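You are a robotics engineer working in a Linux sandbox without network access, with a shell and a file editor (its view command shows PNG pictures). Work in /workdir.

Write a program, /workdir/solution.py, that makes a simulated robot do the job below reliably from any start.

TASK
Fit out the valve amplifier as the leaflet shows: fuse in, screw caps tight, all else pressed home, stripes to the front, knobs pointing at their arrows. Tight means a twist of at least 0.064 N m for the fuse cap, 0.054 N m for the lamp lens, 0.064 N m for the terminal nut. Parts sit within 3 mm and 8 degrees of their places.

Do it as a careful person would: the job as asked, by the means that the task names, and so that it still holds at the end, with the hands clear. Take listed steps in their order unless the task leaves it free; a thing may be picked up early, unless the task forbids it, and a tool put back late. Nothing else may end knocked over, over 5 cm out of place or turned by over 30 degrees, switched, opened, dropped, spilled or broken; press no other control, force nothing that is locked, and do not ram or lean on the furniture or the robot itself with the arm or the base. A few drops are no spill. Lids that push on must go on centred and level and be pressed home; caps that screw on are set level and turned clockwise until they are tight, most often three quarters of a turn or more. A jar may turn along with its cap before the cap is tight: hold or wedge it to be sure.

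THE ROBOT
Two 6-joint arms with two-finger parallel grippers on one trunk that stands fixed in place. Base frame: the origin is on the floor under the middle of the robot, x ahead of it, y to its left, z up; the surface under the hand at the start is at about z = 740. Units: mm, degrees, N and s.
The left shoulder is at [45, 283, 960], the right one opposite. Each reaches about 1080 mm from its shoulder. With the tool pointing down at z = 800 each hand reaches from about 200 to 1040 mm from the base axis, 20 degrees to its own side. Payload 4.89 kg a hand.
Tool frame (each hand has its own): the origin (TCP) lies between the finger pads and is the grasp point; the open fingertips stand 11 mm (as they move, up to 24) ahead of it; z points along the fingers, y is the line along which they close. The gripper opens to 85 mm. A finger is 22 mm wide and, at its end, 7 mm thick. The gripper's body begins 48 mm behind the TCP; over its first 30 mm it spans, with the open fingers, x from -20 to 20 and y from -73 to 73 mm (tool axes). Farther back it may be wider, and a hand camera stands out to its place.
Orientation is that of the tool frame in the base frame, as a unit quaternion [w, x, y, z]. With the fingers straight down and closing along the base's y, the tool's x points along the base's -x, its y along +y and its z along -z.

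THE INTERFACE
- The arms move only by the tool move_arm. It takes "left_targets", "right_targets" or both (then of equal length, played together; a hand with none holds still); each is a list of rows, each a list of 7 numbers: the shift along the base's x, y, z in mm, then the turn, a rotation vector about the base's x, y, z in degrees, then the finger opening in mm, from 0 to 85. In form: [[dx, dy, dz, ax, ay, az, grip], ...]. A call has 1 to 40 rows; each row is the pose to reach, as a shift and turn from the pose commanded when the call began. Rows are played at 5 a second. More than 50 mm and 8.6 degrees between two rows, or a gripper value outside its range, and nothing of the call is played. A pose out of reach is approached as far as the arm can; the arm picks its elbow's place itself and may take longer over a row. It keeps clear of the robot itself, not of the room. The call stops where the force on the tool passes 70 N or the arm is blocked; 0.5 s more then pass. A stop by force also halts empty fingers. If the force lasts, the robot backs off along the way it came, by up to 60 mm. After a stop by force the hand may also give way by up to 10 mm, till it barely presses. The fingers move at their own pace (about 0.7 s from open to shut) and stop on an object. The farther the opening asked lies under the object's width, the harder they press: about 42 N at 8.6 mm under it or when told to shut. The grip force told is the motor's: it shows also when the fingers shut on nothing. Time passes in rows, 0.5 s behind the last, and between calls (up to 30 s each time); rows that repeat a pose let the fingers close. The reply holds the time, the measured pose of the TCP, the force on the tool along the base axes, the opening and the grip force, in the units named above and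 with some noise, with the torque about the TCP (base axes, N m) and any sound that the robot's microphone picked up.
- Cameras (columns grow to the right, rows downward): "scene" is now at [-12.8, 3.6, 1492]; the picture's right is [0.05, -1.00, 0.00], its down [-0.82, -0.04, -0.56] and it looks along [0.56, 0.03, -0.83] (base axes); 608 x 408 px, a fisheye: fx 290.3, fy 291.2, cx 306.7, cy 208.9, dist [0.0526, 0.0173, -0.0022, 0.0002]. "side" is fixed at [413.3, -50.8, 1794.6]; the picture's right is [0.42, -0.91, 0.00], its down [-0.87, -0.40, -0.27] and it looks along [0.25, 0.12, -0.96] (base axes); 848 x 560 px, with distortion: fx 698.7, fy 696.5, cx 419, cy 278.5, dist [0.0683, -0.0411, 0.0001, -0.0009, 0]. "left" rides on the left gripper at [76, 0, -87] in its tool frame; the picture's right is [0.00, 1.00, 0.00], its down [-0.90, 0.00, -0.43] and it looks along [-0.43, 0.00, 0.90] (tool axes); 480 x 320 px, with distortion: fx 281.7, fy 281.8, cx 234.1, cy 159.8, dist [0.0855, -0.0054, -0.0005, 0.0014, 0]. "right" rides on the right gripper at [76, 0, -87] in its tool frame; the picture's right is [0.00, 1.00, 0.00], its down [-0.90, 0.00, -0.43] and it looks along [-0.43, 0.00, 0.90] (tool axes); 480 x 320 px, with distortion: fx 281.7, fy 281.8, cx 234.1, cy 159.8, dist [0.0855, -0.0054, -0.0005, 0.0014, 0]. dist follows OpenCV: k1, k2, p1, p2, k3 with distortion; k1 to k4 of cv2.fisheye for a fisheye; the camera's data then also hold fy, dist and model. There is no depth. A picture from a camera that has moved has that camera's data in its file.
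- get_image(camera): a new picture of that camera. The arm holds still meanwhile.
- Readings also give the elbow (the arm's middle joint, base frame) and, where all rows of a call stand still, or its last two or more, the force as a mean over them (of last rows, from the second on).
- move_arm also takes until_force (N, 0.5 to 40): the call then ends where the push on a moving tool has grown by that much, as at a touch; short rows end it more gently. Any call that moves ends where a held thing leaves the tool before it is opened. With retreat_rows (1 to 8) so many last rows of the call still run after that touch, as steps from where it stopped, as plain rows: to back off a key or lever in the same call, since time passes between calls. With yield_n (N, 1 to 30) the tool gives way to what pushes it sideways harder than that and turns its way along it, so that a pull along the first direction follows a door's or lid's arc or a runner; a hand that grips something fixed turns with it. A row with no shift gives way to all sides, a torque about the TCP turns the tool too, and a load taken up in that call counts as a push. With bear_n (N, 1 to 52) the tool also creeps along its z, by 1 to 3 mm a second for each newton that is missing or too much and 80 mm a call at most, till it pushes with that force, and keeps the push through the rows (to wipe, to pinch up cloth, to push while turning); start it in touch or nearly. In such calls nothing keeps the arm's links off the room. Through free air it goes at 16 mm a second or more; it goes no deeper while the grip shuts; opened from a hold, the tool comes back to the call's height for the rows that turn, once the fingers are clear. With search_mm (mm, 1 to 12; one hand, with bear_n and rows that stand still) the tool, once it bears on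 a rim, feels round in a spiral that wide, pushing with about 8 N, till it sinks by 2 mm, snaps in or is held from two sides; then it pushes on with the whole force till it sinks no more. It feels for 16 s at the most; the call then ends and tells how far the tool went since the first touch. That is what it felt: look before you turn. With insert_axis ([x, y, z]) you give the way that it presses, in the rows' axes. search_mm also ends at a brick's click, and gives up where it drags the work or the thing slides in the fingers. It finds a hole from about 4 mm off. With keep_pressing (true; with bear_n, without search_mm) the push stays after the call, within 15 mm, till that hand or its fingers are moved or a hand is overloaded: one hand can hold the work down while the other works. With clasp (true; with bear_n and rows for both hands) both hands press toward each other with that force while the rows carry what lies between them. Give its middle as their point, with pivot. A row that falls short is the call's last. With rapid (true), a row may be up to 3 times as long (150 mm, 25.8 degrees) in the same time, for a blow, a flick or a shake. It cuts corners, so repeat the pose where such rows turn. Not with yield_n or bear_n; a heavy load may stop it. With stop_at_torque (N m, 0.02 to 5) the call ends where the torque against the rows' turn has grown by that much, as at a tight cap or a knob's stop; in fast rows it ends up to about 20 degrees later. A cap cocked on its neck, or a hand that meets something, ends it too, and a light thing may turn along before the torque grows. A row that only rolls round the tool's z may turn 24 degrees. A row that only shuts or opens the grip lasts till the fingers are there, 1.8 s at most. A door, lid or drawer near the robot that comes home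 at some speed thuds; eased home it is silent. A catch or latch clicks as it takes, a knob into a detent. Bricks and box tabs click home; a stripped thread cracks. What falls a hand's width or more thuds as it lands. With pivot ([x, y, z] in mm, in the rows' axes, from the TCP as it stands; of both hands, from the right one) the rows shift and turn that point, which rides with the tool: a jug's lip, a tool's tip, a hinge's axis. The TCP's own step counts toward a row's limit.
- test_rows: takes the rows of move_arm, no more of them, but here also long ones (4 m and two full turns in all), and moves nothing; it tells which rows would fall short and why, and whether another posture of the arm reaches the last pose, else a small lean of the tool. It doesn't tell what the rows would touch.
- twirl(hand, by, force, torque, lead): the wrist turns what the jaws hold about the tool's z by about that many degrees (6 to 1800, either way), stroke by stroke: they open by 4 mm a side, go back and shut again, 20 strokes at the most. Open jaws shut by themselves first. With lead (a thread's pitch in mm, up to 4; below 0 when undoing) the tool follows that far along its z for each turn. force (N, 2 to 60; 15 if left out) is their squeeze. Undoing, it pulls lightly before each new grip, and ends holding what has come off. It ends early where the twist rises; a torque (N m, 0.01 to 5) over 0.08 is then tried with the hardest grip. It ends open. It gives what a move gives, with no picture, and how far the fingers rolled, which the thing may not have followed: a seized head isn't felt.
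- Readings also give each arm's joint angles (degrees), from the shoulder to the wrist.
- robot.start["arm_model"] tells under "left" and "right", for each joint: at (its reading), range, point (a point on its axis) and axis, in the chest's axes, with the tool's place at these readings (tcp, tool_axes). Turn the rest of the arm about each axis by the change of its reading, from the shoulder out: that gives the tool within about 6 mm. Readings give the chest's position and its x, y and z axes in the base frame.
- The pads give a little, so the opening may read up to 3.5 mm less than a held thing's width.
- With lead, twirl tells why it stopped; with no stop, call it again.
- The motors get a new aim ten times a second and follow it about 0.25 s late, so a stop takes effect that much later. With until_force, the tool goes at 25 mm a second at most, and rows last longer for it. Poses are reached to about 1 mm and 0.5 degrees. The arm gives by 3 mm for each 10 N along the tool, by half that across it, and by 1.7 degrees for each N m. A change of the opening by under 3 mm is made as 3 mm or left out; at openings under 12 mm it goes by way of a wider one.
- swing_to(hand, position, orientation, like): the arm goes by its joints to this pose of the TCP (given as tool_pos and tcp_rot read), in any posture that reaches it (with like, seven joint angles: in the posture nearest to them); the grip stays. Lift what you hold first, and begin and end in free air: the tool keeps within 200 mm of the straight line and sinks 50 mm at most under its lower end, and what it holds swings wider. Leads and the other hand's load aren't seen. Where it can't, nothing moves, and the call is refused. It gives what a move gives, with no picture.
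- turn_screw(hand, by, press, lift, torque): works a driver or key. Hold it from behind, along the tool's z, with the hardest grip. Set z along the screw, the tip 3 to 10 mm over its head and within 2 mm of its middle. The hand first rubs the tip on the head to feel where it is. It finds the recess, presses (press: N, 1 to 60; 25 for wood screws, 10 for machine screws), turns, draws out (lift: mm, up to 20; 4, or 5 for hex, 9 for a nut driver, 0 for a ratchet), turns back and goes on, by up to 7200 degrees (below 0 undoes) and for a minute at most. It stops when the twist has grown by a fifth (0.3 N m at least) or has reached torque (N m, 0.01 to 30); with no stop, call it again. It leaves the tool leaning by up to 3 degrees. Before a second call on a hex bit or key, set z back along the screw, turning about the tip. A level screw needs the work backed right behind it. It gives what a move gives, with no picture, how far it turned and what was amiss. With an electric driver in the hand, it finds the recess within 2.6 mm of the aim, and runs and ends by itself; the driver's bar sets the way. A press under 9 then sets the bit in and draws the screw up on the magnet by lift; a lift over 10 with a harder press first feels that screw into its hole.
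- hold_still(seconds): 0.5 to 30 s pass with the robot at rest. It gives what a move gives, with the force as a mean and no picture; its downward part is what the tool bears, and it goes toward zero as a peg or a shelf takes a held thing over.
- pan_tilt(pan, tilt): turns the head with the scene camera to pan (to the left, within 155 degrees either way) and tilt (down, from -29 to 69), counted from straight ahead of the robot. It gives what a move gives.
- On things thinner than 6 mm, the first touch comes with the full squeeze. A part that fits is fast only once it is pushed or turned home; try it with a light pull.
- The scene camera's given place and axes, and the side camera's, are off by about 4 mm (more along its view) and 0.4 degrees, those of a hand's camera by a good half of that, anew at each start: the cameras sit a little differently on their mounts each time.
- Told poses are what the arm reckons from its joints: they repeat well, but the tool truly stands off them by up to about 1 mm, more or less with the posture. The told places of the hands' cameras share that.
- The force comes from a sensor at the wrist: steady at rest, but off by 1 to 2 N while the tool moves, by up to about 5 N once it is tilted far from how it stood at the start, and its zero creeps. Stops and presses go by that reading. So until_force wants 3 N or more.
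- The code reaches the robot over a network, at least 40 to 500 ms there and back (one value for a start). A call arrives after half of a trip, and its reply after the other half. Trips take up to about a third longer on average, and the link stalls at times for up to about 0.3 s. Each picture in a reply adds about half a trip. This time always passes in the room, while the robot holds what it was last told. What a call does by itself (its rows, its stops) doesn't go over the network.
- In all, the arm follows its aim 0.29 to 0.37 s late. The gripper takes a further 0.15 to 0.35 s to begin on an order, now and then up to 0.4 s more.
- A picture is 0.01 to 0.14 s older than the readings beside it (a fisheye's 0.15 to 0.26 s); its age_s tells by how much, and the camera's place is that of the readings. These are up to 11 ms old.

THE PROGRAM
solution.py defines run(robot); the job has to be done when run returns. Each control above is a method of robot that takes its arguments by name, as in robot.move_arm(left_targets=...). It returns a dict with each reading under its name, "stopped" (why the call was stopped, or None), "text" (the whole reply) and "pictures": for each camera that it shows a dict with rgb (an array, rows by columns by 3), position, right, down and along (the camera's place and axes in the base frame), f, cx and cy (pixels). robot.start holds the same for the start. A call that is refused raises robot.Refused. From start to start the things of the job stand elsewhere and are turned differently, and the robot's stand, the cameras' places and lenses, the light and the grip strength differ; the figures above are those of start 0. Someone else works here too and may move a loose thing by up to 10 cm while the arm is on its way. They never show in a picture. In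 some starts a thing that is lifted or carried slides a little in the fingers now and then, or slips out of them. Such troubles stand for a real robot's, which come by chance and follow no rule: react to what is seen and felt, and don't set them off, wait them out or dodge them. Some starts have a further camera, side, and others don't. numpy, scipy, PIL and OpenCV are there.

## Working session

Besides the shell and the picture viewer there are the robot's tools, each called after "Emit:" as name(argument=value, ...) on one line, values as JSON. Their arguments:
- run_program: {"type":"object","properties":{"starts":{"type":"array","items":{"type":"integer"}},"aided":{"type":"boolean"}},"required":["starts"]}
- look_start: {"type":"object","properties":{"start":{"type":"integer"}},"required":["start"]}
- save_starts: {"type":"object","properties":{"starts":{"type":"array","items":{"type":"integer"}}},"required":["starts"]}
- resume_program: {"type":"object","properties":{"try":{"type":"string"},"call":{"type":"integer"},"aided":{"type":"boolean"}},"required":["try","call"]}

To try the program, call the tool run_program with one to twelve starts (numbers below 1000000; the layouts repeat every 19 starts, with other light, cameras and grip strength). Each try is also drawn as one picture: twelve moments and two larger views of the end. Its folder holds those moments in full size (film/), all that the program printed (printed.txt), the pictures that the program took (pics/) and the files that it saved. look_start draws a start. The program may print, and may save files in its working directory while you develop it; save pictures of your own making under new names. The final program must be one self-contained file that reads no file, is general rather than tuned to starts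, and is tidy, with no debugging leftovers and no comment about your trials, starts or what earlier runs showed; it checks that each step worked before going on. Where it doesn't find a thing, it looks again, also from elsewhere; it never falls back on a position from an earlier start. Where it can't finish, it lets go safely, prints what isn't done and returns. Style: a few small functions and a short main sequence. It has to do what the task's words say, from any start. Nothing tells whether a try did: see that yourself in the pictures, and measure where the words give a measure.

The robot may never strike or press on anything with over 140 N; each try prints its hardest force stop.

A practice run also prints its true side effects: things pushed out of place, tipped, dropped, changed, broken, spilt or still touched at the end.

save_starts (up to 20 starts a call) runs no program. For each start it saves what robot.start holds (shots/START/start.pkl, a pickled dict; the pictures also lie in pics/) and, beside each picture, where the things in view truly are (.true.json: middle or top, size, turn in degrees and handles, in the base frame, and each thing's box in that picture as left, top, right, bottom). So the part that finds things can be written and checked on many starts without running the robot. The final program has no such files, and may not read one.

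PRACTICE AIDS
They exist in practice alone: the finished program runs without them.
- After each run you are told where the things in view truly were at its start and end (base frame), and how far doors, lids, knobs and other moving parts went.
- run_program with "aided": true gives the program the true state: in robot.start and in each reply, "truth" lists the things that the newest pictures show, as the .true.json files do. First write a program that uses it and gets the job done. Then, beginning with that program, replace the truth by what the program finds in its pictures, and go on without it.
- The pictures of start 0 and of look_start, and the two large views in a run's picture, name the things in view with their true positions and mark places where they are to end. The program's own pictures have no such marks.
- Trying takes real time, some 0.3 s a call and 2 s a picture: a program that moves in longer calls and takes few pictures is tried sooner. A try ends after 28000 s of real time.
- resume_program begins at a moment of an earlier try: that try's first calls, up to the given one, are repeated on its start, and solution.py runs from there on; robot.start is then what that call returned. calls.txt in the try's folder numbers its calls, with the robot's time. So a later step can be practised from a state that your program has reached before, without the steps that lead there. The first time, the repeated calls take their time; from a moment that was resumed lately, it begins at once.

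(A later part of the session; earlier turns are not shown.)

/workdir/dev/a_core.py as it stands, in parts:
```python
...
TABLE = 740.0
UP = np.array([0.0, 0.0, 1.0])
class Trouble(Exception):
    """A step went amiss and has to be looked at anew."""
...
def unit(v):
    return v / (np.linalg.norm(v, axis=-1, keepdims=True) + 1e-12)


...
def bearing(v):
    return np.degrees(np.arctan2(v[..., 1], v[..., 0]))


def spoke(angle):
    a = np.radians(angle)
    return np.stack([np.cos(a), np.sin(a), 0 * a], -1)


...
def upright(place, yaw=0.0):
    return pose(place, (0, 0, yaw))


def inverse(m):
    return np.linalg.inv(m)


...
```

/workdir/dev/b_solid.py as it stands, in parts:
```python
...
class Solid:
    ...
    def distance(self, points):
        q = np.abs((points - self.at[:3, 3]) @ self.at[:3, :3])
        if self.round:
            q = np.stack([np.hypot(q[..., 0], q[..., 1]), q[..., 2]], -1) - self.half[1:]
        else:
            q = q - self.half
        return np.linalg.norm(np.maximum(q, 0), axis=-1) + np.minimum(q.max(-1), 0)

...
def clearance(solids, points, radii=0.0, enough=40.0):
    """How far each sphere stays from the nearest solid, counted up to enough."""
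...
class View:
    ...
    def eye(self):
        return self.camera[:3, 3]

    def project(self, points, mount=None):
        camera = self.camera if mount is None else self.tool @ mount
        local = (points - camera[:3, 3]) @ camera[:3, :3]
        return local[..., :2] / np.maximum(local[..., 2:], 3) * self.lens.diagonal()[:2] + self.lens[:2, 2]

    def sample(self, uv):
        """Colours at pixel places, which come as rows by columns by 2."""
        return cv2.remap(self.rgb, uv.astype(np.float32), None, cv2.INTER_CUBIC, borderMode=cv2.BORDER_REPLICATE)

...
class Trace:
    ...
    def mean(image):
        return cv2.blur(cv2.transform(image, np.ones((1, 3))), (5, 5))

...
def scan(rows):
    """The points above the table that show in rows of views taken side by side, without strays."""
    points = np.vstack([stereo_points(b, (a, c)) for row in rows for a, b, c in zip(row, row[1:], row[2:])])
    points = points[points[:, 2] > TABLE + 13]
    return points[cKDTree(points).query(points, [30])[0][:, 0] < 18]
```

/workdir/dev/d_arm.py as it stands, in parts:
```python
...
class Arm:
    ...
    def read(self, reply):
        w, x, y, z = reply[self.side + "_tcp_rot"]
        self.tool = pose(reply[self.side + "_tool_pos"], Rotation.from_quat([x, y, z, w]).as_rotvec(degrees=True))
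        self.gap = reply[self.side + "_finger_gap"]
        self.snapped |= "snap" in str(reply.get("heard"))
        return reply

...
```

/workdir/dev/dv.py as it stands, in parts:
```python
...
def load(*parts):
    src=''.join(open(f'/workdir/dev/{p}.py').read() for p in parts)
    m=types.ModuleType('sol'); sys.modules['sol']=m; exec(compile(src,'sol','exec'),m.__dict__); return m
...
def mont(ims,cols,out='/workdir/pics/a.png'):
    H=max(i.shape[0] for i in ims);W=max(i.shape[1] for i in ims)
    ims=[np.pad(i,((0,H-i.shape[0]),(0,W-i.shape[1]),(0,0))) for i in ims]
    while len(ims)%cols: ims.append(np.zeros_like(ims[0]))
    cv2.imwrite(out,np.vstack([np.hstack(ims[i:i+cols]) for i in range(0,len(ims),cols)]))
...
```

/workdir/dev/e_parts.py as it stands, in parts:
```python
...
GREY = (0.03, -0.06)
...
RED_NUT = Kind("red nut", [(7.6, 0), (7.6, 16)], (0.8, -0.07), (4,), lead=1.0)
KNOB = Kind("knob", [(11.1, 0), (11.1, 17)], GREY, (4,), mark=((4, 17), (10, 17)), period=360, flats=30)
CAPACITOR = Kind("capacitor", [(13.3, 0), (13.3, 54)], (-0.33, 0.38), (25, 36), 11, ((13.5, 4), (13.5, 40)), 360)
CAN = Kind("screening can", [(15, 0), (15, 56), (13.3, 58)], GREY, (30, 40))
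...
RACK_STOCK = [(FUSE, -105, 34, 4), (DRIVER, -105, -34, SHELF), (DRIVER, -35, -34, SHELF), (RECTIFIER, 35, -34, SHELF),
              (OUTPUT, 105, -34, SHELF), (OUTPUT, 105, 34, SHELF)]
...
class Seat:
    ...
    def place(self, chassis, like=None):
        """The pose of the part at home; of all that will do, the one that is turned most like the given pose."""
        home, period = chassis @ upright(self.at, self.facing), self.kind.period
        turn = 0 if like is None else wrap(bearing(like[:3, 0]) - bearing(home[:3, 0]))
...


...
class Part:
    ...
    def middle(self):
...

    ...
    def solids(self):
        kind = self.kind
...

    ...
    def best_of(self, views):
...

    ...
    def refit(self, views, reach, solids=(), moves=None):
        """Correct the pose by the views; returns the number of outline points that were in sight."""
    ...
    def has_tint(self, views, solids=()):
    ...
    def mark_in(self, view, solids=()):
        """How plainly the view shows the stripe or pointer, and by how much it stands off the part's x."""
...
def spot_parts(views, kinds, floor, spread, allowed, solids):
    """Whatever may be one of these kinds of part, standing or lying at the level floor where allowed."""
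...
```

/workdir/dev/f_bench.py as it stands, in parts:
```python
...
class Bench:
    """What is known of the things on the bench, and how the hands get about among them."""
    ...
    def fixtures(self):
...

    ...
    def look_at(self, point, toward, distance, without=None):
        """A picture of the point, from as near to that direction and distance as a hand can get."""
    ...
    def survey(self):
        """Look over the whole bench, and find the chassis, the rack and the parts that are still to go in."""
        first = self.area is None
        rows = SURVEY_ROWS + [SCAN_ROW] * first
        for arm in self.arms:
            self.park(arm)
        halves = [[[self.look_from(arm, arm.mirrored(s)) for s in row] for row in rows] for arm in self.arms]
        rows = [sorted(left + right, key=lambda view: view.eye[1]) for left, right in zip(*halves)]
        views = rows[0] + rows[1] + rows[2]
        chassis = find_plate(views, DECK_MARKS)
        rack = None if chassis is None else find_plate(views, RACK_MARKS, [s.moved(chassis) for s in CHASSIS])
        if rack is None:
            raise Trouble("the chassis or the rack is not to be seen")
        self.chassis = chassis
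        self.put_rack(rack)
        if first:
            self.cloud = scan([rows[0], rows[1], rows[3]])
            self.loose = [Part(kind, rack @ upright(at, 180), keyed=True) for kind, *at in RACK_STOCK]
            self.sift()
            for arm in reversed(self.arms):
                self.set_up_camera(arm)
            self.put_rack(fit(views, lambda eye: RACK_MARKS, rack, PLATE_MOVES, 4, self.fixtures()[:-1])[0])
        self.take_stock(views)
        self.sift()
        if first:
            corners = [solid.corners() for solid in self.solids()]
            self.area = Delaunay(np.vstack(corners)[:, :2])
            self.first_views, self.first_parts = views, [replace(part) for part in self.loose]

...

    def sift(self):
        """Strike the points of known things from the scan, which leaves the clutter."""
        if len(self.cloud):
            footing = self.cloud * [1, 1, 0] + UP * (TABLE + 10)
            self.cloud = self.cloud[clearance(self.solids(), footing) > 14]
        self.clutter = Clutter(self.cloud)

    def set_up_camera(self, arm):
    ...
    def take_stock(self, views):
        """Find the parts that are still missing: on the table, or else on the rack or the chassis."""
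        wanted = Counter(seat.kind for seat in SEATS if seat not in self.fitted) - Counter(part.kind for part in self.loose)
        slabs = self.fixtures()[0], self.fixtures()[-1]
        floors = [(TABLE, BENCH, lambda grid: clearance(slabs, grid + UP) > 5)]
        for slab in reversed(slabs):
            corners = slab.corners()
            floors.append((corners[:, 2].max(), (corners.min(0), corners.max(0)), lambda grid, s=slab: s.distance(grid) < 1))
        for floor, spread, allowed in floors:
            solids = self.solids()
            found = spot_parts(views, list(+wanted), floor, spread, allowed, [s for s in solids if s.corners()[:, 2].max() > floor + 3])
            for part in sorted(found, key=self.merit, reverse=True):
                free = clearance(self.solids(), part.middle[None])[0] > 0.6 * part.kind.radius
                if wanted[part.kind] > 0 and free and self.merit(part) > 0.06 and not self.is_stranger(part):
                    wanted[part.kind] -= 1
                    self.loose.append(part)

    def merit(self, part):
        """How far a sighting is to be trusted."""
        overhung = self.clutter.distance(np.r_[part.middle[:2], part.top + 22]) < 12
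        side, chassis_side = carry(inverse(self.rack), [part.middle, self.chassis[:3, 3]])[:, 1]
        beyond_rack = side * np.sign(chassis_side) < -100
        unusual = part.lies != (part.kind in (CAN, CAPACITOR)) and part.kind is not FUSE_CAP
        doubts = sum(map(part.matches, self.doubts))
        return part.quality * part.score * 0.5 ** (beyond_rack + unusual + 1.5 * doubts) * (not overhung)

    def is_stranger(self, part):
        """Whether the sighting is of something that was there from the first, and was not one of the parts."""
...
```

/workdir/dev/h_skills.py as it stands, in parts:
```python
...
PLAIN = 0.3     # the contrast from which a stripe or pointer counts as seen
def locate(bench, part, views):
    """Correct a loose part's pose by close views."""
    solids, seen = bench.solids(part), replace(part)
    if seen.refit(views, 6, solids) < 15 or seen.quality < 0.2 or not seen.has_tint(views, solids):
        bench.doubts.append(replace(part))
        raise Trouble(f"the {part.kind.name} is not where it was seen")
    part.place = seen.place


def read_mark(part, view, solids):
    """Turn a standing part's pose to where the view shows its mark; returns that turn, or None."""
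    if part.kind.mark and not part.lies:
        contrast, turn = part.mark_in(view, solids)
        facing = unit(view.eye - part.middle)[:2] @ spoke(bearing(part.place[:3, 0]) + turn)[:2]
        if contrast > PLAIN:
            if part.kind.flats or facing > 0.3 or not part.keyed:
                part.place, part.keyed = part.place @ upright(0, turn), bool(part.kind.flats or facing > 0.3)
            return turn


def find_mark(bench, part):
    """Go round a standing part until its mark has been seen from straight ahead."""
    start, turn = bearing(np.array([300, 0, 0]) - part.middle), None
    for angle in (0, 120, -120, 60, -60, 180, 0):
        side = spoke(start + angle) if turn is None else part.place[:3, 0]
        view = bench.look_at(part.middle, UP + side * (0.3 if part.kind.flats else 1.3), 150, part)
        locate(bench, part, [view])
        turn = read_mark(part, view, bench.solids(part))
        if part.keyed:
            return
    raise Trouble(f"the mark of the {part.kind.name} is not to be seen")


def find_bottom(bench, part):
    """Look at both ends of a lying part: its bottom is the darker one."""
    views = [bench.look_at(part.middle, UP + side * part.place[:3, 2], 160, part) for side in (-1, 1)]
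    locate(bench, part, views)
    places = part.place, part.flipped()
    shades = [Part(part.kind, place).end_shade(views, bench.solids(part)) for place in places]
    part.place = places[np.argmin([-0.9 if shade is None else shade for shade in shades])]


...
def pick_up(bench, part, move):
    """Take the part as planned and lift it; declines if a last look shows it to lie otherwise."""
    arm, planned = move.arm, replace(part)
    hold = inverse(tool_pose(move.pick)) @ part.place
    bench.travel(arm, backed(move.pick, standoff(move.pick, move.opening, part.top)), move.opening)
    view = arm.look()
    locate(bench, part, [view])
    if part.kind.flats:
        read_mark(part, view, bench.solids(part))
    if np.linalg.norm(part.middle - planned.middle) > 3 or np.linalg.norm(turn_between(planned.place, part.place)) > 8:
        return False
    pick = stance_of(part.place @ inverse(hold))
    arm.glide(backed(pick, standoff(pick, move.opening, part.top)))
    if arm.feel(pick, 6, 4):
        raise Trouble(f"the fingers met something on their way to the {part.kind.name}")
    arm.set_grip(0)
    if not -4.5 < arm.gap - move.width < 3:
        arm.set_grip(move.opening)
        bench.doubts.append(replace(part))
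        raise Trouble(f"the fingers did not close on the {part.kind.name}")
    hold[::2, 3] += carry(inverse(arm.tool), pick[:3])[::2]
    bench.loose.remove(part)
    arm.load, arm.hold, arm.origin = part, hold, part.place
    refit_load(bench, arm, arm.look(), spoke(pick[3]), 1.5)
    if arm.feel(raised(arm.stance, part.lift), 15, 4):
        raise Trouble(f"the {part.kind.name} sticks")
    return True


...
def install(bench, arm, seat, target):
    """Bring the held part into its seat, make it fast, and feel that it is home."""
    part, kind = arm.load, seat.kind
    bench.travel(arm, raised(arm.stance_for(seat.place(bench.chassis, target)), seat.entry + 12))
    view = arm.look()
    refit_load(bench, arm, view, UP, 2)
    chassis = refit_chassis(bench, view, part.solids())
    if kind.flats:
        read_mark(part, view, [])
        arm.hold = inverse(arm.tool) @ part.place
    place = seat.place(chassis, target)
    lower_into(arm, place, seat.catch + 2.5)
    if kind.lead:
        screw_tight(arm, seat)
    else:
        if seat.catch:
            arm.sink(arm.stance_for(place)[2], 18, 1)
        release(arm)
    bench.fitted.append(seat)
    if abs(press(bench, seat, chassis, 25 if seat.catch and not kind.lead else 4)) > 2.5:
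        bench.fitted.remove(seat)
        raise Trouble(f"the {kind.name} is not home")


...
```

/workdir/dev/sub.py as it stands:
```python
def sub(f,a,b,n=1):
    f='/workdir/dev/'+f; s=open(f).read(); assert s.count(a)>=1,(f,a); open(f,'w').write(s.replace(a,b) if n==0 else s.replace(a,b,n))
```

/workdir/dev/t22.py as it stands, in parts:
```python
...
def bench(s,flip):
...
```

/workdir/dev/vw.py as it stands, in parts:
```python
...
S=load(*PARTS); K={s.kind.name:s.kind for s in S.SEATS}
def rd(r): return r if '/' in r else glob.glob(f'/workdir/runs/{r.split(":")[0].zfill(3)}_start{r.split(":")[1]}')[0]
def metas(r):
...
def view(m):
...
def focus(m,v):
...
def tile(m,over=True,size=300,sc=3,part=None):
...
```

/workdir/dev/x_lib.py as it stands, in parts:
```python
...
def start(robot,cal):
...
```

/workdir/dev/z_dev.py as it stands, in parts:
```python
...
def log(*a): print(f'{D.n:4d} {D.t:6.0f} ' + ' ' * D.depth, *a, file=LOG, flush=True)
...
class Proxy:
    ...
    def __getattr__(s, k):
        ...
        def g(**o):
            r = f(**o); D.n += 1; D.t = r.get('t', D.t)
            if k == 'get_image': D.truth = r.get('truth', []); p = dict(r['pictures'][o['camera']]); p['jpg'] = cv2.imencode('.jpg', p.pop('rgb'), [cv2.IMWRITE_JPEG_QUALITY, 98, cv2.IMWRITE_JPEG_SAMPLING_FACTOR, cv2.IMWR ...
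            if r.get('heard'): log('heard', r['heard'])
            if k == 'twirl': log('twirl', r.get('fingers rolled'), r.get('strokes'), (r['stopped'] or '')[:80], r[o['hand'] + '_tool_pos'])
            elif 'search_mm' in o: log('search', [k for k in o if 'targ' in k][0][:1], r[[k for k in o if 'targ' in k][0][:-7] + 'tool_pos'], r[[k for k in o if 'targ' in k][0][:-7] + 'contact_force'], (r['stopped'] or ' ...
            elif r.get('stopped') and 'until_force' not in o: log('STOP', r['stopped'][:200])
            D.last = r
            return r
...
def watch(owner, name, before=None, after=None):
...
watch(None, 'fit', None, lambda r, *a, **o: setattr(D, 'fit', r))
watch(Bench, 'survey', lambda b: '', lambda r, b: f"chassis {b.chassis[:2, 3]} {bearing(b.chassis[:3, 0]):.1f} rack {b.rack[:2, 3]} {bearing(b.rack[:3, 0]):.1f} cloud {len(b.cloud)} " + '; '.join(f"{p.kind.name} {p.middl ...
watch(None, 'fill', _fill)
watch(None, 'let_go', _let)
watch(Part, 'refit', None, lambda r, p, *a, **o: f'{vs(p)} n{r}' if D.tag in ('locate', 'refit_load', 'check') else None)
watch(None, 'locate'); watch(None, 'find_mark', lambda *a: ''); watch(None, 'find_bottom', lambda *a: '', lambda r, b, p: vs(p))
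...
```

View /workdir/pics/a.png

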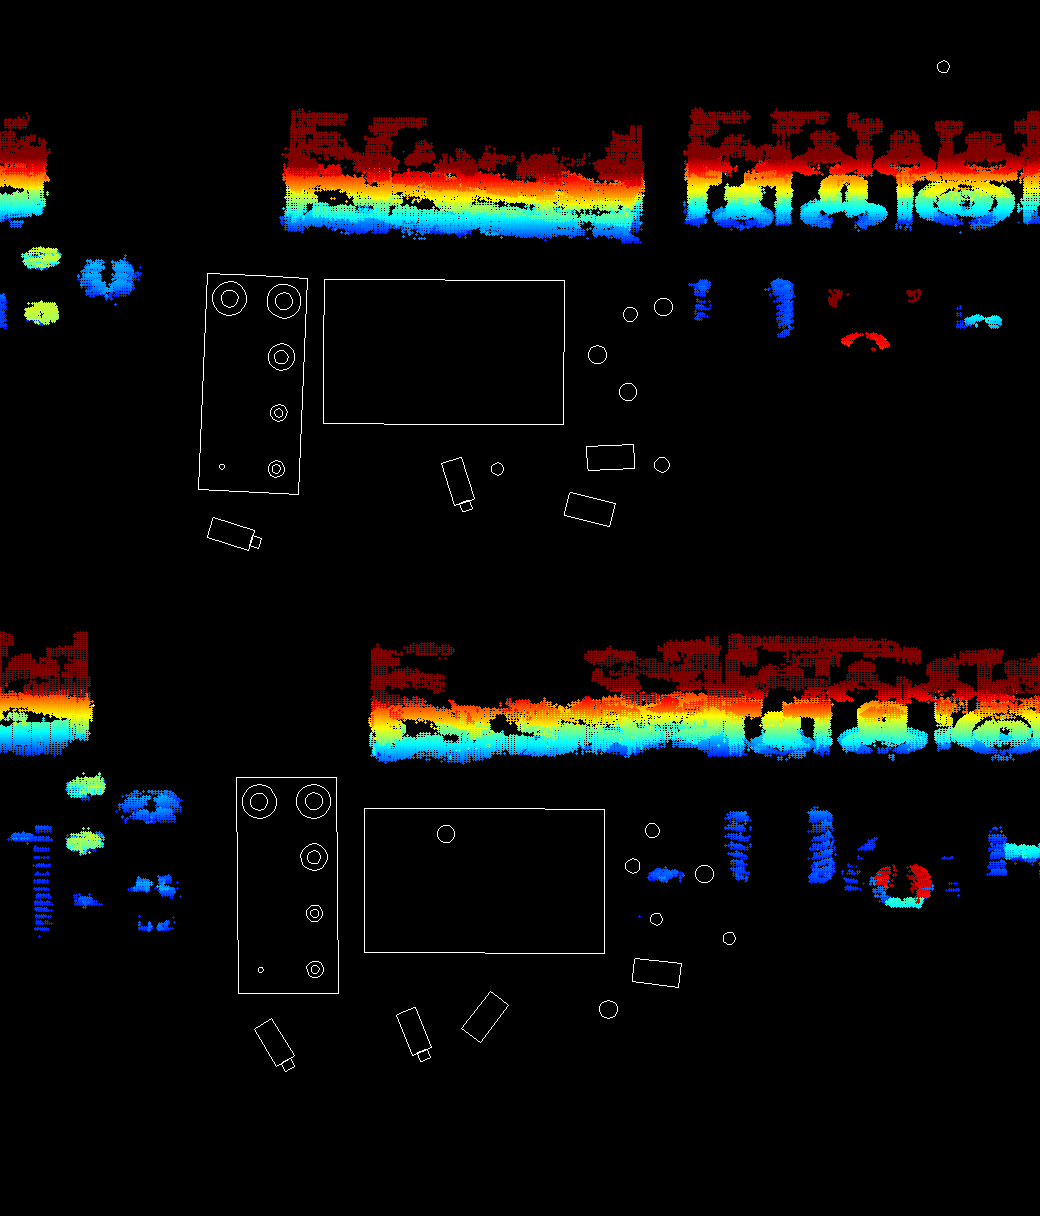

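```bash
cd /workdir/dev; cat > t24.py <<'E'
from vw import *
def setup(r,k=0):
    M=metas(r); s=int(r.split(':')[1]); st=pickle.load(open(sorted(glob.glob(rd(r)+'/state*.pkl'),key=lambda f:int(f.split('state')[1][:-4]))[0],'rb'))
    ms=[m for m in M.values()][:38]; mounts=dict(zip(('left','right'),[a[0] for a in st['arms']]))
    for m in ms: m['mount']=mounts[m['side']]
    vs=[view(m) for m in ms]; h=[vs[:19],vs[19:]]
    rows=[sorted(h[0][a:b]+h[1][a:b],key=lambda v:v.eye[1]) for a,b in((0,4),(4,8),(8,11),(11,19))]
    B=S.Bench(types.SimpleNamespace(start=pickle.load(open(f'/workdir/shots/{s%19}/start.pkl','rb'))))
    B.chassis,B.rack=st['chassis'],st['rack']; B.loose=[S.Part(kind,B.rack@S.upright(at,180),keyed=True) for kind,*at in S.RACK_STOCK]
    B.cloud=S.scan([rows[0],rows[1],rows[3]]); B.sift(); return B,rows[0]+rows[1]+rows[2]
if __name__=='__main__':
  for r,kind,xy in(('21:23',S.BLACK_NUT,(551,-215)),('21:32',S.KNOB,(743,-184))):
    B,vs=setup(r); sol=B.solids()
    p=S.Part(kind,S.upright((*xy,740))); near=p.best_of(vs); print(p.has_tint(near,sol),p.refit(near,4,sol),p.quality,p.middle,B.clutter.distance(np.r_[p.middle[:2],p.top+22]))
    print([np.log(v.sample(v.project(p.middle)[None,None])[0,0]+8) for v in near])
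    for q in S.spot_parts(vs,[kind],740,S.BENCH,lambda g:S.clearance([sol[0],B.fixtures()[-1]],g+S.UP)>5,sol): print(q.middle,q.lies,f'{q.score:.2f} {q.quality:.2f} {B.merit(q):.2f}')
E
python t24.py
```

```text
True 358 0.5870866460517997 [ 551.2  -214.99  748.  ] 17.14643
[array([4.59, 4.53, 4.47], dtype=float32), array([4.73, 4.69, 4.63], dtype=float32), array([4.74, 4.69, 4.63], dtype=float32), array([4.25, 4.18, 4.17], dtype=float32), array([4.05, 3.99, 3.97], dtype=float32), array([4.64, 4.6 , 4.56], dtype=float32)]
[ 551.2  -214.99  748.  ] False 0.56 0.59 0.33
[632.61 -99.18 748.  ] False 0.41 0.31 0.13
[638.46 -92.8  748.  ] False 0.40 0.31 0.12
[ 672.9  -583.41  748.  ] False 0.38 0.36 0.00
[1022.79 -339.4   748.  ] False 0.37 0.23 0.08
[ 511.35 -121.55  747.6 ] True 0.34 0.24 0.04
[ 653.5  -546.91  747.6 ] True 0.32 0.30 0.05
[ 802.86 -557.44  747.6 ] True 0.32 0.35 0.00
[442.16 -90.83 747.6 ] True 0.32 0.23 0.04
True 370 0.646054672902441 [ 743.29 -183.6   748.5 ] 14.0
[array([4.69, 4.61, 4.51], dtype=float32), array([4.91, 4.84, 4.76], dtype=float32), array([4.12, 4.07, 3.99], dtype=float32), array([4.19, 4.11, 4.06], dtype=float32), array([3.99, 3.93, 3.85], dtype=float32), array([5.49, 5.47, 5.43], dtype=float32)]
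[ 743.29 -183.59  748.5 ] False 0.61 0.65 0.40
[ 780.09 -626.23  748.5 ] False 0.61 0.32 0.00
[ 578.22 -110.62  748.5 ] False 0.58 0.60 0.35
[ 747.37 -230.67  748.5 ] False 0.58 0.67 0.39
[853.8  541.57 748.5 ] False 0.47 0.43 0.00
[784.41 543.22 748.5 ] False 0.44 0.41 0.00
[849.78 540.8  751.1 ] True 0.34 0.30 0.00
```

```bash
cd /workdir/dev; python - <<'E'
from vw import *
B=metas('21:24'); A=metas('21:32')
ims=[]
for M,ns in((B,(367,370,379)),(A,[n for n,m in A.items() if m['tag'] in('find_mark',) and n<305][:1])):
  for n in ns:
    m=M[n]; v=view(m); p=focus(m,v); p.refit([v],3); ims+=[tile(m,1,400,6,p)]
for n in (406,442,448):
    m=B[n]; v=view(m); p=focus(m,v); p.refit([v],3); ims+=[tile(m,1,400,3,p)]
m=B[[n for n in B if 388<n<400][0]]; ims+=[tile(m,1,400,3)]
mont(ims,4)
E
```

```text
(no output)
```

View /workdir/pics/a.png

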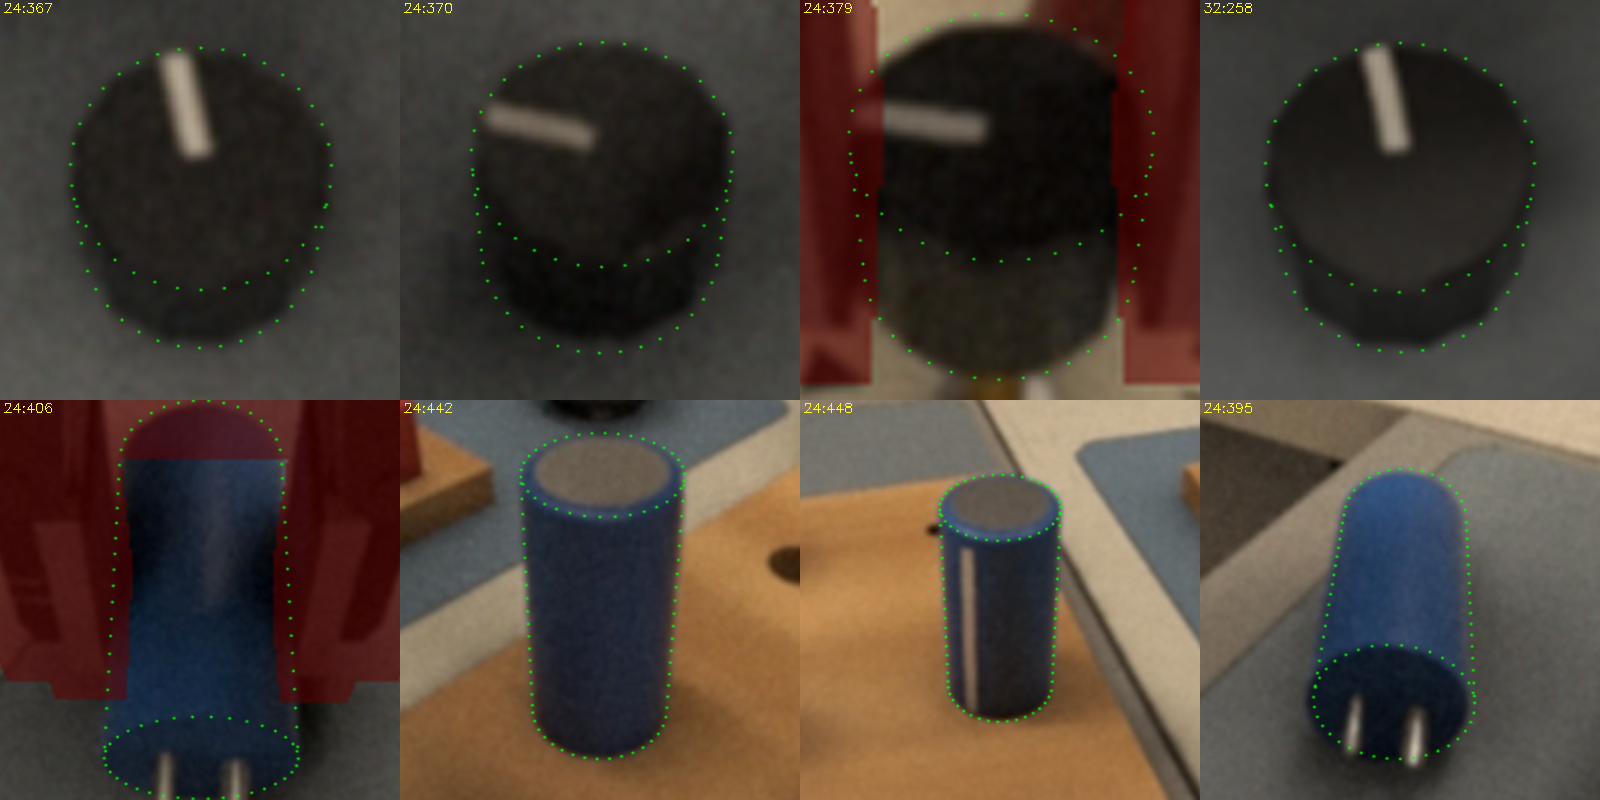

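```bash
cd /workdir/dev; python - <<'E'
from sub import sub
sub('e_parts.py','[(11.1, 0), (11.1, 17)], GREY, (4,), mark=((4, 17), (10, 17))','[(11, 0), (11, 16)], GREY, (4,), mark=((4, 16.5), (10, 16.5))')
sub('e_parts.py','[(13.3, 0), (13.3, 54)]','[(13.4, 0), (13.4, 54)]')
sub('f_bench.py','''    def merit(self, part):
        """How far a sighting is to be trusted."""
        overhung = self.clutter.distance(np.r_[part.middle[:2], part.top + 22]) < 12
''','''    def merit(self, part, views):
        """How far a sighting is to be trusted."""
        top = np.r_[part.middle[:2], part.top]
        sights = [top + np.outer(np.arange(35, 400, 5), unit(view.eye - top)) for view in part.best_of(views)]
        screened = np.mean([self.clutter.distance(sight).min() < 4 for sight in sights])
''')
sub('f_bench.py','''        return part.quality * part.score * 0.5 ** (beyond_rack + unusual + 1.5 * doubts) * (not overhung)
''','''        merit = part.quality * part.score * 0.5 ** (beyond_rack + unusual + 1.5 * doubts) * (1 - screened)
        if merit > 0.06 and self.is_stranger(part):
            merit *= 0.4 * (part.kind.tint is not None)
        return merit
''')
sub('f_bench.py','''        for slab in reversed(slabs):
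''','''        for slab in slabs[::-1][:2 if self.first_views else 1]:
''')
sub('f_bench.py','''            for part in sorted(found, key=self.merit, reverse=True):
''','''            for merit, part in sorted(((self.merit(part, views), part) for part in found), key=lambda pair: -pair[0]):
''')
sub('f_bench.py','free and self.merit(part) > 0.06 and not self.is_stranger(part):','free and merit > 0.06:')
sub('f_bench.py','''            self.cloud = scan([rows[0], rows[1], rows[3]])
            self.loose = [Part(kind, rack @ upright(at, 180), keyed=True) for kind, *at in RACK_STOCK]
            self.sift()
            for arm in reversed(self.arms):
                self.set_up_camera(arm)
''','''            self.loose = [Part(kind, rack @ upright(at, 180), keyed=True) for kind, *at in RACK_STOCK]
            self.sift(scan([rows[0], rows[1], rows[3]]))
            for arm in reversed(self.arms):
                self.set_up_camera(arm)
            self.sift(scan([rows[0], rows[1], rows[3]]))
''')
sub('f_bench.py','''        self.take_stock(views)
        self.sift()
''','''        self.take_stock(views)
        self.sift(self.cloud)
''')
sub('f_bench.py','''    def sift(self):
        """Strike the points of known things from the scan, which leaves the clutter."""
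        if len(self.cloud):
            footing = self.cloud * [1, 1, 0] + UP * (TABLE + 10)
            self.cloud = self.cloud[clearance(self.solids(), footing) > 14]
''','''    def sift(self, cloud):
        """Strike the points of known things from a scan, which leaves the clutter."""
        if len(cloud):
            self.cloud = cloud[clearance(self.solids(), cloud * [1, 1, 0] + UP * (TABLE + 10)) > 14]
''')
s=open('h_skills.py').read()
a=s.index('def read_mark'); b=s.index('def find_bottom')
s=s[:a]+'''def read_mark(part, view, solids):
    """Turn a standing part's pose to where the view shows its mark; returns how squarely that was seen, 0 to 1."""
    if part.lies or not part.kind.mark:
        return 0
    contrast, turn = part.mark_in(view, solids)
    turned = part.place @ upright(0, turn)
    square = abs(unit((view.eye - part.middle)[:2]) @ turned[:2, 0]) * (contrast > PLAIN)
    if square > 0.8 or square > 0 and (abs(turn) > 12 or not part.keyed):
        part.place, part.keyed = turned, True
    return square


def find_mark(bench, part):
    """Go round a standing part until its mark has been seen from straight ahead."""
    front, sightings = bearing(np.array([300, 0, 0]) - part.middle), 0
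    for angle in (0, 120, -120, 60, -60, 180, 0):
        side = part.place[:3, 0] if part.keyed else spoke(front + angle)
        if part.kind.flats:
            side = 0.4 * side * np.sign(side @ spoke(front))
        view = bench.look_at(part.middle, UP + 1.2 * side, 150, part)
        locate(bench, part, [view])
        square = read_mark(part, view, bench.solids(part))
        sightings += square > 0
        if square > 0.8 or sightings > 1:
            return
    bench.doubts.append(replace(part))
    raise Trouble(f"the mark of the {part.kind.name} is not to be seen")


'''+s[b:]
s=s.replace(' or seen.quality < 0.2 or not seen.has_tint(views, solids):',' or seen.quality < 0.2:')
s=s.replace('''    if part.kind.flats:
        read_mark(part, view, bench.solids(part))
''','''    read_mark(part, view, bench.solids(part))
''')
s=s.replace('''    if kind.flats:
        read_mark(part, view, [])
        arm.hold = inverse(arm.tool) @ part.place
''','''    read_mark(part, view, [])
    arm.hold = inverse(arm.tool) @ part.place
''').replace('front, sightings =','front, glimpses =').replace('sightings += square','glimpses += square').replace('or sightings > 1','or glimpses > 1')
open('h_skills.py','w').write(s)
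sub('z_dev.py',"{b.merit(p):.2f}","{p.score:.2f}*{p.quality:.2f}")
sub('z_dev.py',"watch(None, 'fill', _fill)","watch(Bench, 'merit', None, lambda r, b, p, v: f'{p.kind.name} {p.middle} {p.lies} {r:.2f}' if r > .05 else None)\nwatch(None, 'fill', _fill)")
sub('z_dev.py',"(r['stopped'] or '')[:150], {k: v for k, v in r.items() if not k.startswith(('left', 'right', 'chest', 'head')) and k not in ('t', 'text', 'stopped', 'pictures', 'truth')})","(r['stopped'] or '').split(':')[-1].split(';')[0], [v for k, v in r.items() if 'went' in k])")
sub('z_dev.py',"{vs(p)} n{r}'","{vs(p)} n{r}'")
sub('t22.py','B.sift()','B.sift(B.cloud)')
E
echo '{"troubles":1,"offset":1.5,"seats":[7,8,9,10,11,12,13,14,15,16]}' > cfg.json; ../all.sh z_dev
```

```text
(no output)
```

Emit:
run_program(starts=[23,32,24,33], aided=true)

```text
start 23: the program ran to its end; ended at 722 s after 323 calls; force stops 0; side effects: va filter0 is still touched; picture: runs/022_start23/film.png
truly, at the start (base frame, mm): amplifier chassis middle [640.0, 95.0, 793.0], turned -90.0 degrees; cartridge fuse middle [496.0, 373.0, 760.0], turned 87.0 degrees; output valve middle [703.0, 295.0, 807.0], turned 87.0 degrees; output valve middle [706.0, 363.0, 807.0], turned 87.0 degrees; rectifier valve middle [633.0, 298.0, 796.0], turned 87.0 degrees; driver valve middle [493.0, 305.0, 780.0], turned 87.0 degrees; driver valve middle [563.0, 301.0, 780.0], turned 87.0 degrees; filter capacitor middle [413.0, 366.0, 754.0], turned 163.0 degrees; filter capacitor middle [473.0, 75.0, 754.0], turned -73.0 degrees; screening can middle [508.0, -114.0, 755.0], turned -87.0 degrees; screening can middle [443.0, -88.0, 755.0], turned -104.0 degrees; pointer knob middle [636.0, -97.0, 748.0], turned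 56.0 degrees; pointer knob middle [696.0, -179.0, 748.0], turned -102.0 degrees; pointer knob middle [590.0, -136.0, 748.0], turned -106.0 degrees; fuse cap middle [499.0, -178.0, 753.0], turned -104.0 degrees; lamp lens middle [687.0, -137.0, 749.0], turned -94.0 degrees
truly, at the end (base frame, mm): amplifier chassis middle [640.0, 95.0, 793.0], turned -90.0 degrees; cartridge fuse middle [496.0, 373.0, 760.0], turned 87.0 degrees; output valve middle [703.0, 295.0, 807.0], turned 87.0 degrees; output valve middle [706.0, 363.0, 807.0], turned 87.0 degrees; rectifier valve middle [633.0, 298.0, 796.0], turned 87.0 degrees; driver valve middle [493.0, 305.0, 780.0], turned 87.0 degrees; driver valve middle [563.0, 301.0, 780.0], turned 87.0 degrees; filter capacitor middle [695.0, 141.0, 824.0], turned 79.0 degrees; filter capacitor middle [473.0, 75.0, 754.0], turned -73.0 degrees; screening can middle [508.0, -114.0, 755.0], turned -87.0 degrees; screening can middle [443.0, -88.0, 755.0], turned -104.0 degrees; pointer knob middle [578.0, 53.0, 801.0], turned -90.0 degrees; pointer knob middle [696.0, -179.0, 748.0], turned -102.0 degrees; pointer knob middle [590.0, -136.0, 748.0], turned -106.0 degrees; fuse cap middle [499.0, -178.0, 753.0], turned -104.0 degrees; lamp lens middle [687.0, -137.0, 749.0], turned -94.0 degrees
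Looking again: the capacitor does not go in.
Looking again: the capacitor does not go in.
dev stop

start 32: the program ran to its end; ended at 767 s after 375 calls; force stops 0; side effects: va filter0 is still touched; picture: runs/022_start32/film.png
truly, at the start (base frame, mm): amplifier chassis middle [740.0, 45.0, 793.0], turned -90.0 degrees; cartridge fuse middle [629.0, 325.0, 760.0], turned 91.0 degrees; output valve middle [839.0, 259.0, 807.0], turned 91.0 degrees; output valve middle [839.0, 327.0, 807.0], turned 91.0 degrees; rectifier valve middle [769.0, 258.0, 796.0], turned 91.0 degrees; driver valve middle [630.0, 257.0, 780.0], turned 91.0 degrees; driver valve middle [699.0, 258.0, 780.0], turned 91.0 degrees; filter capacitor middle [557.0, 135.0, 754.0], turned -102.0 degrees; filter capacitor middle [542.0, 311.0, 754.0], turned 122.0 degrees; screening can middle [624.0, -171.0, 755.0], turned -98.0 degrees; screening can middle [570.0, 43.0, 755.0], turned 143.0 degrees; pointer knob middle [743.0, -184.0, 748.0], turned -159.0 degrees; pointer knob middle [747.0, -231.0, 748.0], turned -83.0 degrees; pointer knob middle [578.0, -111.0, 748.0], turned -93.0 degrees; fuse cap middle [757.0, -141.0, 753.0], turned -121.0 degrees; lamp lens middle [802.0, -165.0, 749.0], turned -85.0 degrees
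truly, at the end (base frame, mm): amplifier chassis middle [740.0, 45.0, 793.0], turned -90.0 degrees; output valve middle [839.0, 259.0, 807.0], turned 91.0 degrees; output valve middle [839.0, 327.0, 807.0], turned 91.0 degrees; rectifier valve middle [769.0, 258.0, 796.0], turned 91.0 degrees; driver valve middle [630.0, 257.0, 780.0], turned 91.0 degrees; driver valve middle [700.0, 258.0, 780.0], turned 91.0 degrees; filter capacitor middle [797.0, -3.0, 818.0], turned 89.0 degrees; filter capacitor middle [798.0, 93.0, 812.0], turned 90.0 degrees; screening can middle [624.0, -171.0, 755.0], turned -98.0 degrees; screening can middle [570.0, 43.0, 755.0], turned 143.0 degrees; pointer knob middle [675.0, -224.0, 748.0], turned -160.0 degrees; pointer knob middle [678.0, 3.0, 801.0], turned -91.0 degrees; pointer knob middle [578.0, -111.0, 748.0], turned -93.0 degrees; fuse cap middle [757.0, -141.0, 753.0], turned -121.0 degrees; lamp lens middle [802.0, -165.0, 749.0], turned -85.0 degrees; terminal nut middle [691.0, -171.0, 748.0], turned -74.0 degrees
Looking again: the left arm fell short.
Looking again: the left arm fell short.
dev stop

start 24: the program ran to its end; ended at 675 s after 320 calls; force stops 0; side effects: va filter0 is still touched; picture: runs/022_start24/film.png
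truly, at the start (base frame, mm): amplifier chassis middle [690.0, 95.0, 793.0], turned -90.0 degrees; cartridge fuse middle [584.0, 384.0, 760.0], turned 90.0 degrees; output valve middle [794.0, 316.0, 807.0], turned 90.0 degrees; output valve middle [794.0, 384.0, 807.0], turned 90.0 degrees; rectifier valve middle [724.0, 316.0, 796.0], turned 90.0 degrees; driver valve middle [584.0, 316.0, 780.0], turned 90.0 degrees; driver valve middle [654.0, 316.0, 780.0], turned 90.0 degrees; filter capacitor middle [478.0, 327.0, 754.0], turned 27.0 degrees; filter capacitor middle [479.0, 191.0, 754.0], turned 43.0 degrees; screening can middle [629.0, -265.0, 755.0], turned 71.0 degrees; screening can middle [761.0, -130.0, 755.0], turned 87.0 degrees; pointer knob middle [699.0, -85.0, 748.0], turned -92.0 degrees; pointer knob middle [706.0, -152.0, 748.0], turned -92.0 degrees; pointer knob middle [664.0, -156.0, 748.0], turned -91.0 degrees; fuse cap middle [557.0, -191.0, 753.0], turned -99.0 degrees; lamp lens middle [616.0, -124.0, 749.0], turned -53.0 degrees
truly, at the end (base frame, mm): amplifier chassis middle [690.0, 95.0, 793.0], turned -90.0 degrees; cartridge fuse middle [584.0, 384.0, 760.0], turned 90.0 degrees; output valve middle [794.0, 316.0, 807.0], turned 90.0 degrees; output valve middle [794.0, 384.0, 807.0], turned 90.0 degrees; rectifier valve middle [724.0, 316.0, 796.0], turned 90.0 degrees; driver valve middle [584.0, 316.0, 780.0], turned 90.0 degrees; driver valve middle [654.0, 316.0, 780.0], turned 90.0 degrees; filter capacitor middle [744.0, 142.0, 823.0], turned 93.0 degrees; filter capacitor middle [479.0, 191.0, 754.0], turned 43.0 degrees; screening can middle [629.0, -265.0, 755.0], turned 71.0 degrees; screening can middle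 [761.0, -130.0, 755.0], turned 87.0 degrees; pointer knob middle [699.0, -85.0, 748.0], turned -92.0 degrees; pointer knob middle [706.0, -152.0, 748.0], turned -92.0 degrees; pointer knob middle [628.0, 53.0, 801.0], turned -90.0 degrees; fuse cap middle [557.0, -191.0, 753.0], turned -99.0 degrees; lamp lens middle [616.0, -124.0, 749.0], turned -53.0 degrees
Looking again: the left arm fell short.
Looking again: the left arm fell short.
dev stop

start 33: the program ran to its end; ended at 900 s after 452 calls; force stops 0; side effects: va driver1 is still touched; picture: runs/022_start33/film.png
truly, at the start (base frame, mm): amplifier chassis middle [711.0, 57.0, 793.0], turned 99.0 degrees; cartridge fuse middle [545.0, 334.0, 760.0], turned 90.0 degrees; output valve middle [755.0, 266.0, 807.0], turned 90.0 degrees; output valve middle [755.0, 334.0, 807.0], turned 90.0 degrees; rectifier valve middle [685.0, 266.0, 796.0], turned 90.0 degrees; driver valve middle [545.0, 266.0, 780.0], turned 90.0 degrees; driver valve middle [615.0, 266.0, 780.0], turned 90.0 degrees; filter capacitor middle [479.0, 98.0, 754.0], turned 22.0 degrees; filter capacitor middle [491.0, 233.0, 754.0], turned 24.0 degrees; screening can middle [618.0, -324.0, 755.0], turned -136.0 degrees; screening can middle [523.0, -133.0, 755.0], turned -123.0 degrees; pointer knob middle [809.0, -150.0, 748.0], turned -101.0 degrees; pointer knob middle [672.0, -196.0, 748.0], turned 175.0 degrees; pointer knob middle [676.0, -138.0, 748.0], turned -85.0 degrees; fuse cap middle [499.0, -227.0, 753.0], turned -63.0 degrees; lamp lens middle [526.0, -19.0, 749.0], turned -78.0 degrees
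truly, at the end (base frame, mm): amplifier chassis middle [711.0, 57.0, 793.0], turned 99.0 degrees; cartridge fuse middle [544.0, 336.0, 760.0], turned 89.0 degrees; output valve middle [753.0, 266.0, 807.0], turned 90.0 degrees; output valve middle [754.0, 334.0, 807.0], turned 90.0 degrees; rectifier valve middle [683.0, 267.0, 796.0], turned 90.0 degrees; driver valve middle [719.0, 29.0, 810.0], turned 9.0 degrees; driver valve middle [704.0, 86.0, 821.0], turned 177.0 degrees; filter capacitor middle [662.0, 0.0, 812.0], turned -81.0 degrees; filter capacitor middle [646.0, 95.0, 812.0], turned -81.0 degrees; screening can middle [618.0, -324.0, 755.0], turned -136.0 degrees; screening can middle [523.0, -133.0, 755.0], turned -123.0 degrees; pointer knob middle [809.0, -150.0, 748.0], turned -101.0 degrees; pointer knob middle [766.0, 108.0, 801.0], turned 99.0 degrees; pointer knob middle [676.0, -138.0, 748.0], turned -85.0 degrees; fuse cap middle [499.0, -227.0, 753.0], turned -63.0 degrees; lamp lens middle [526.0, -19.0, 749.0], turned -78.0 degrees
Looking again: the driver valve does not go in.
Looking again: the right arm fell short.
dev stop
```

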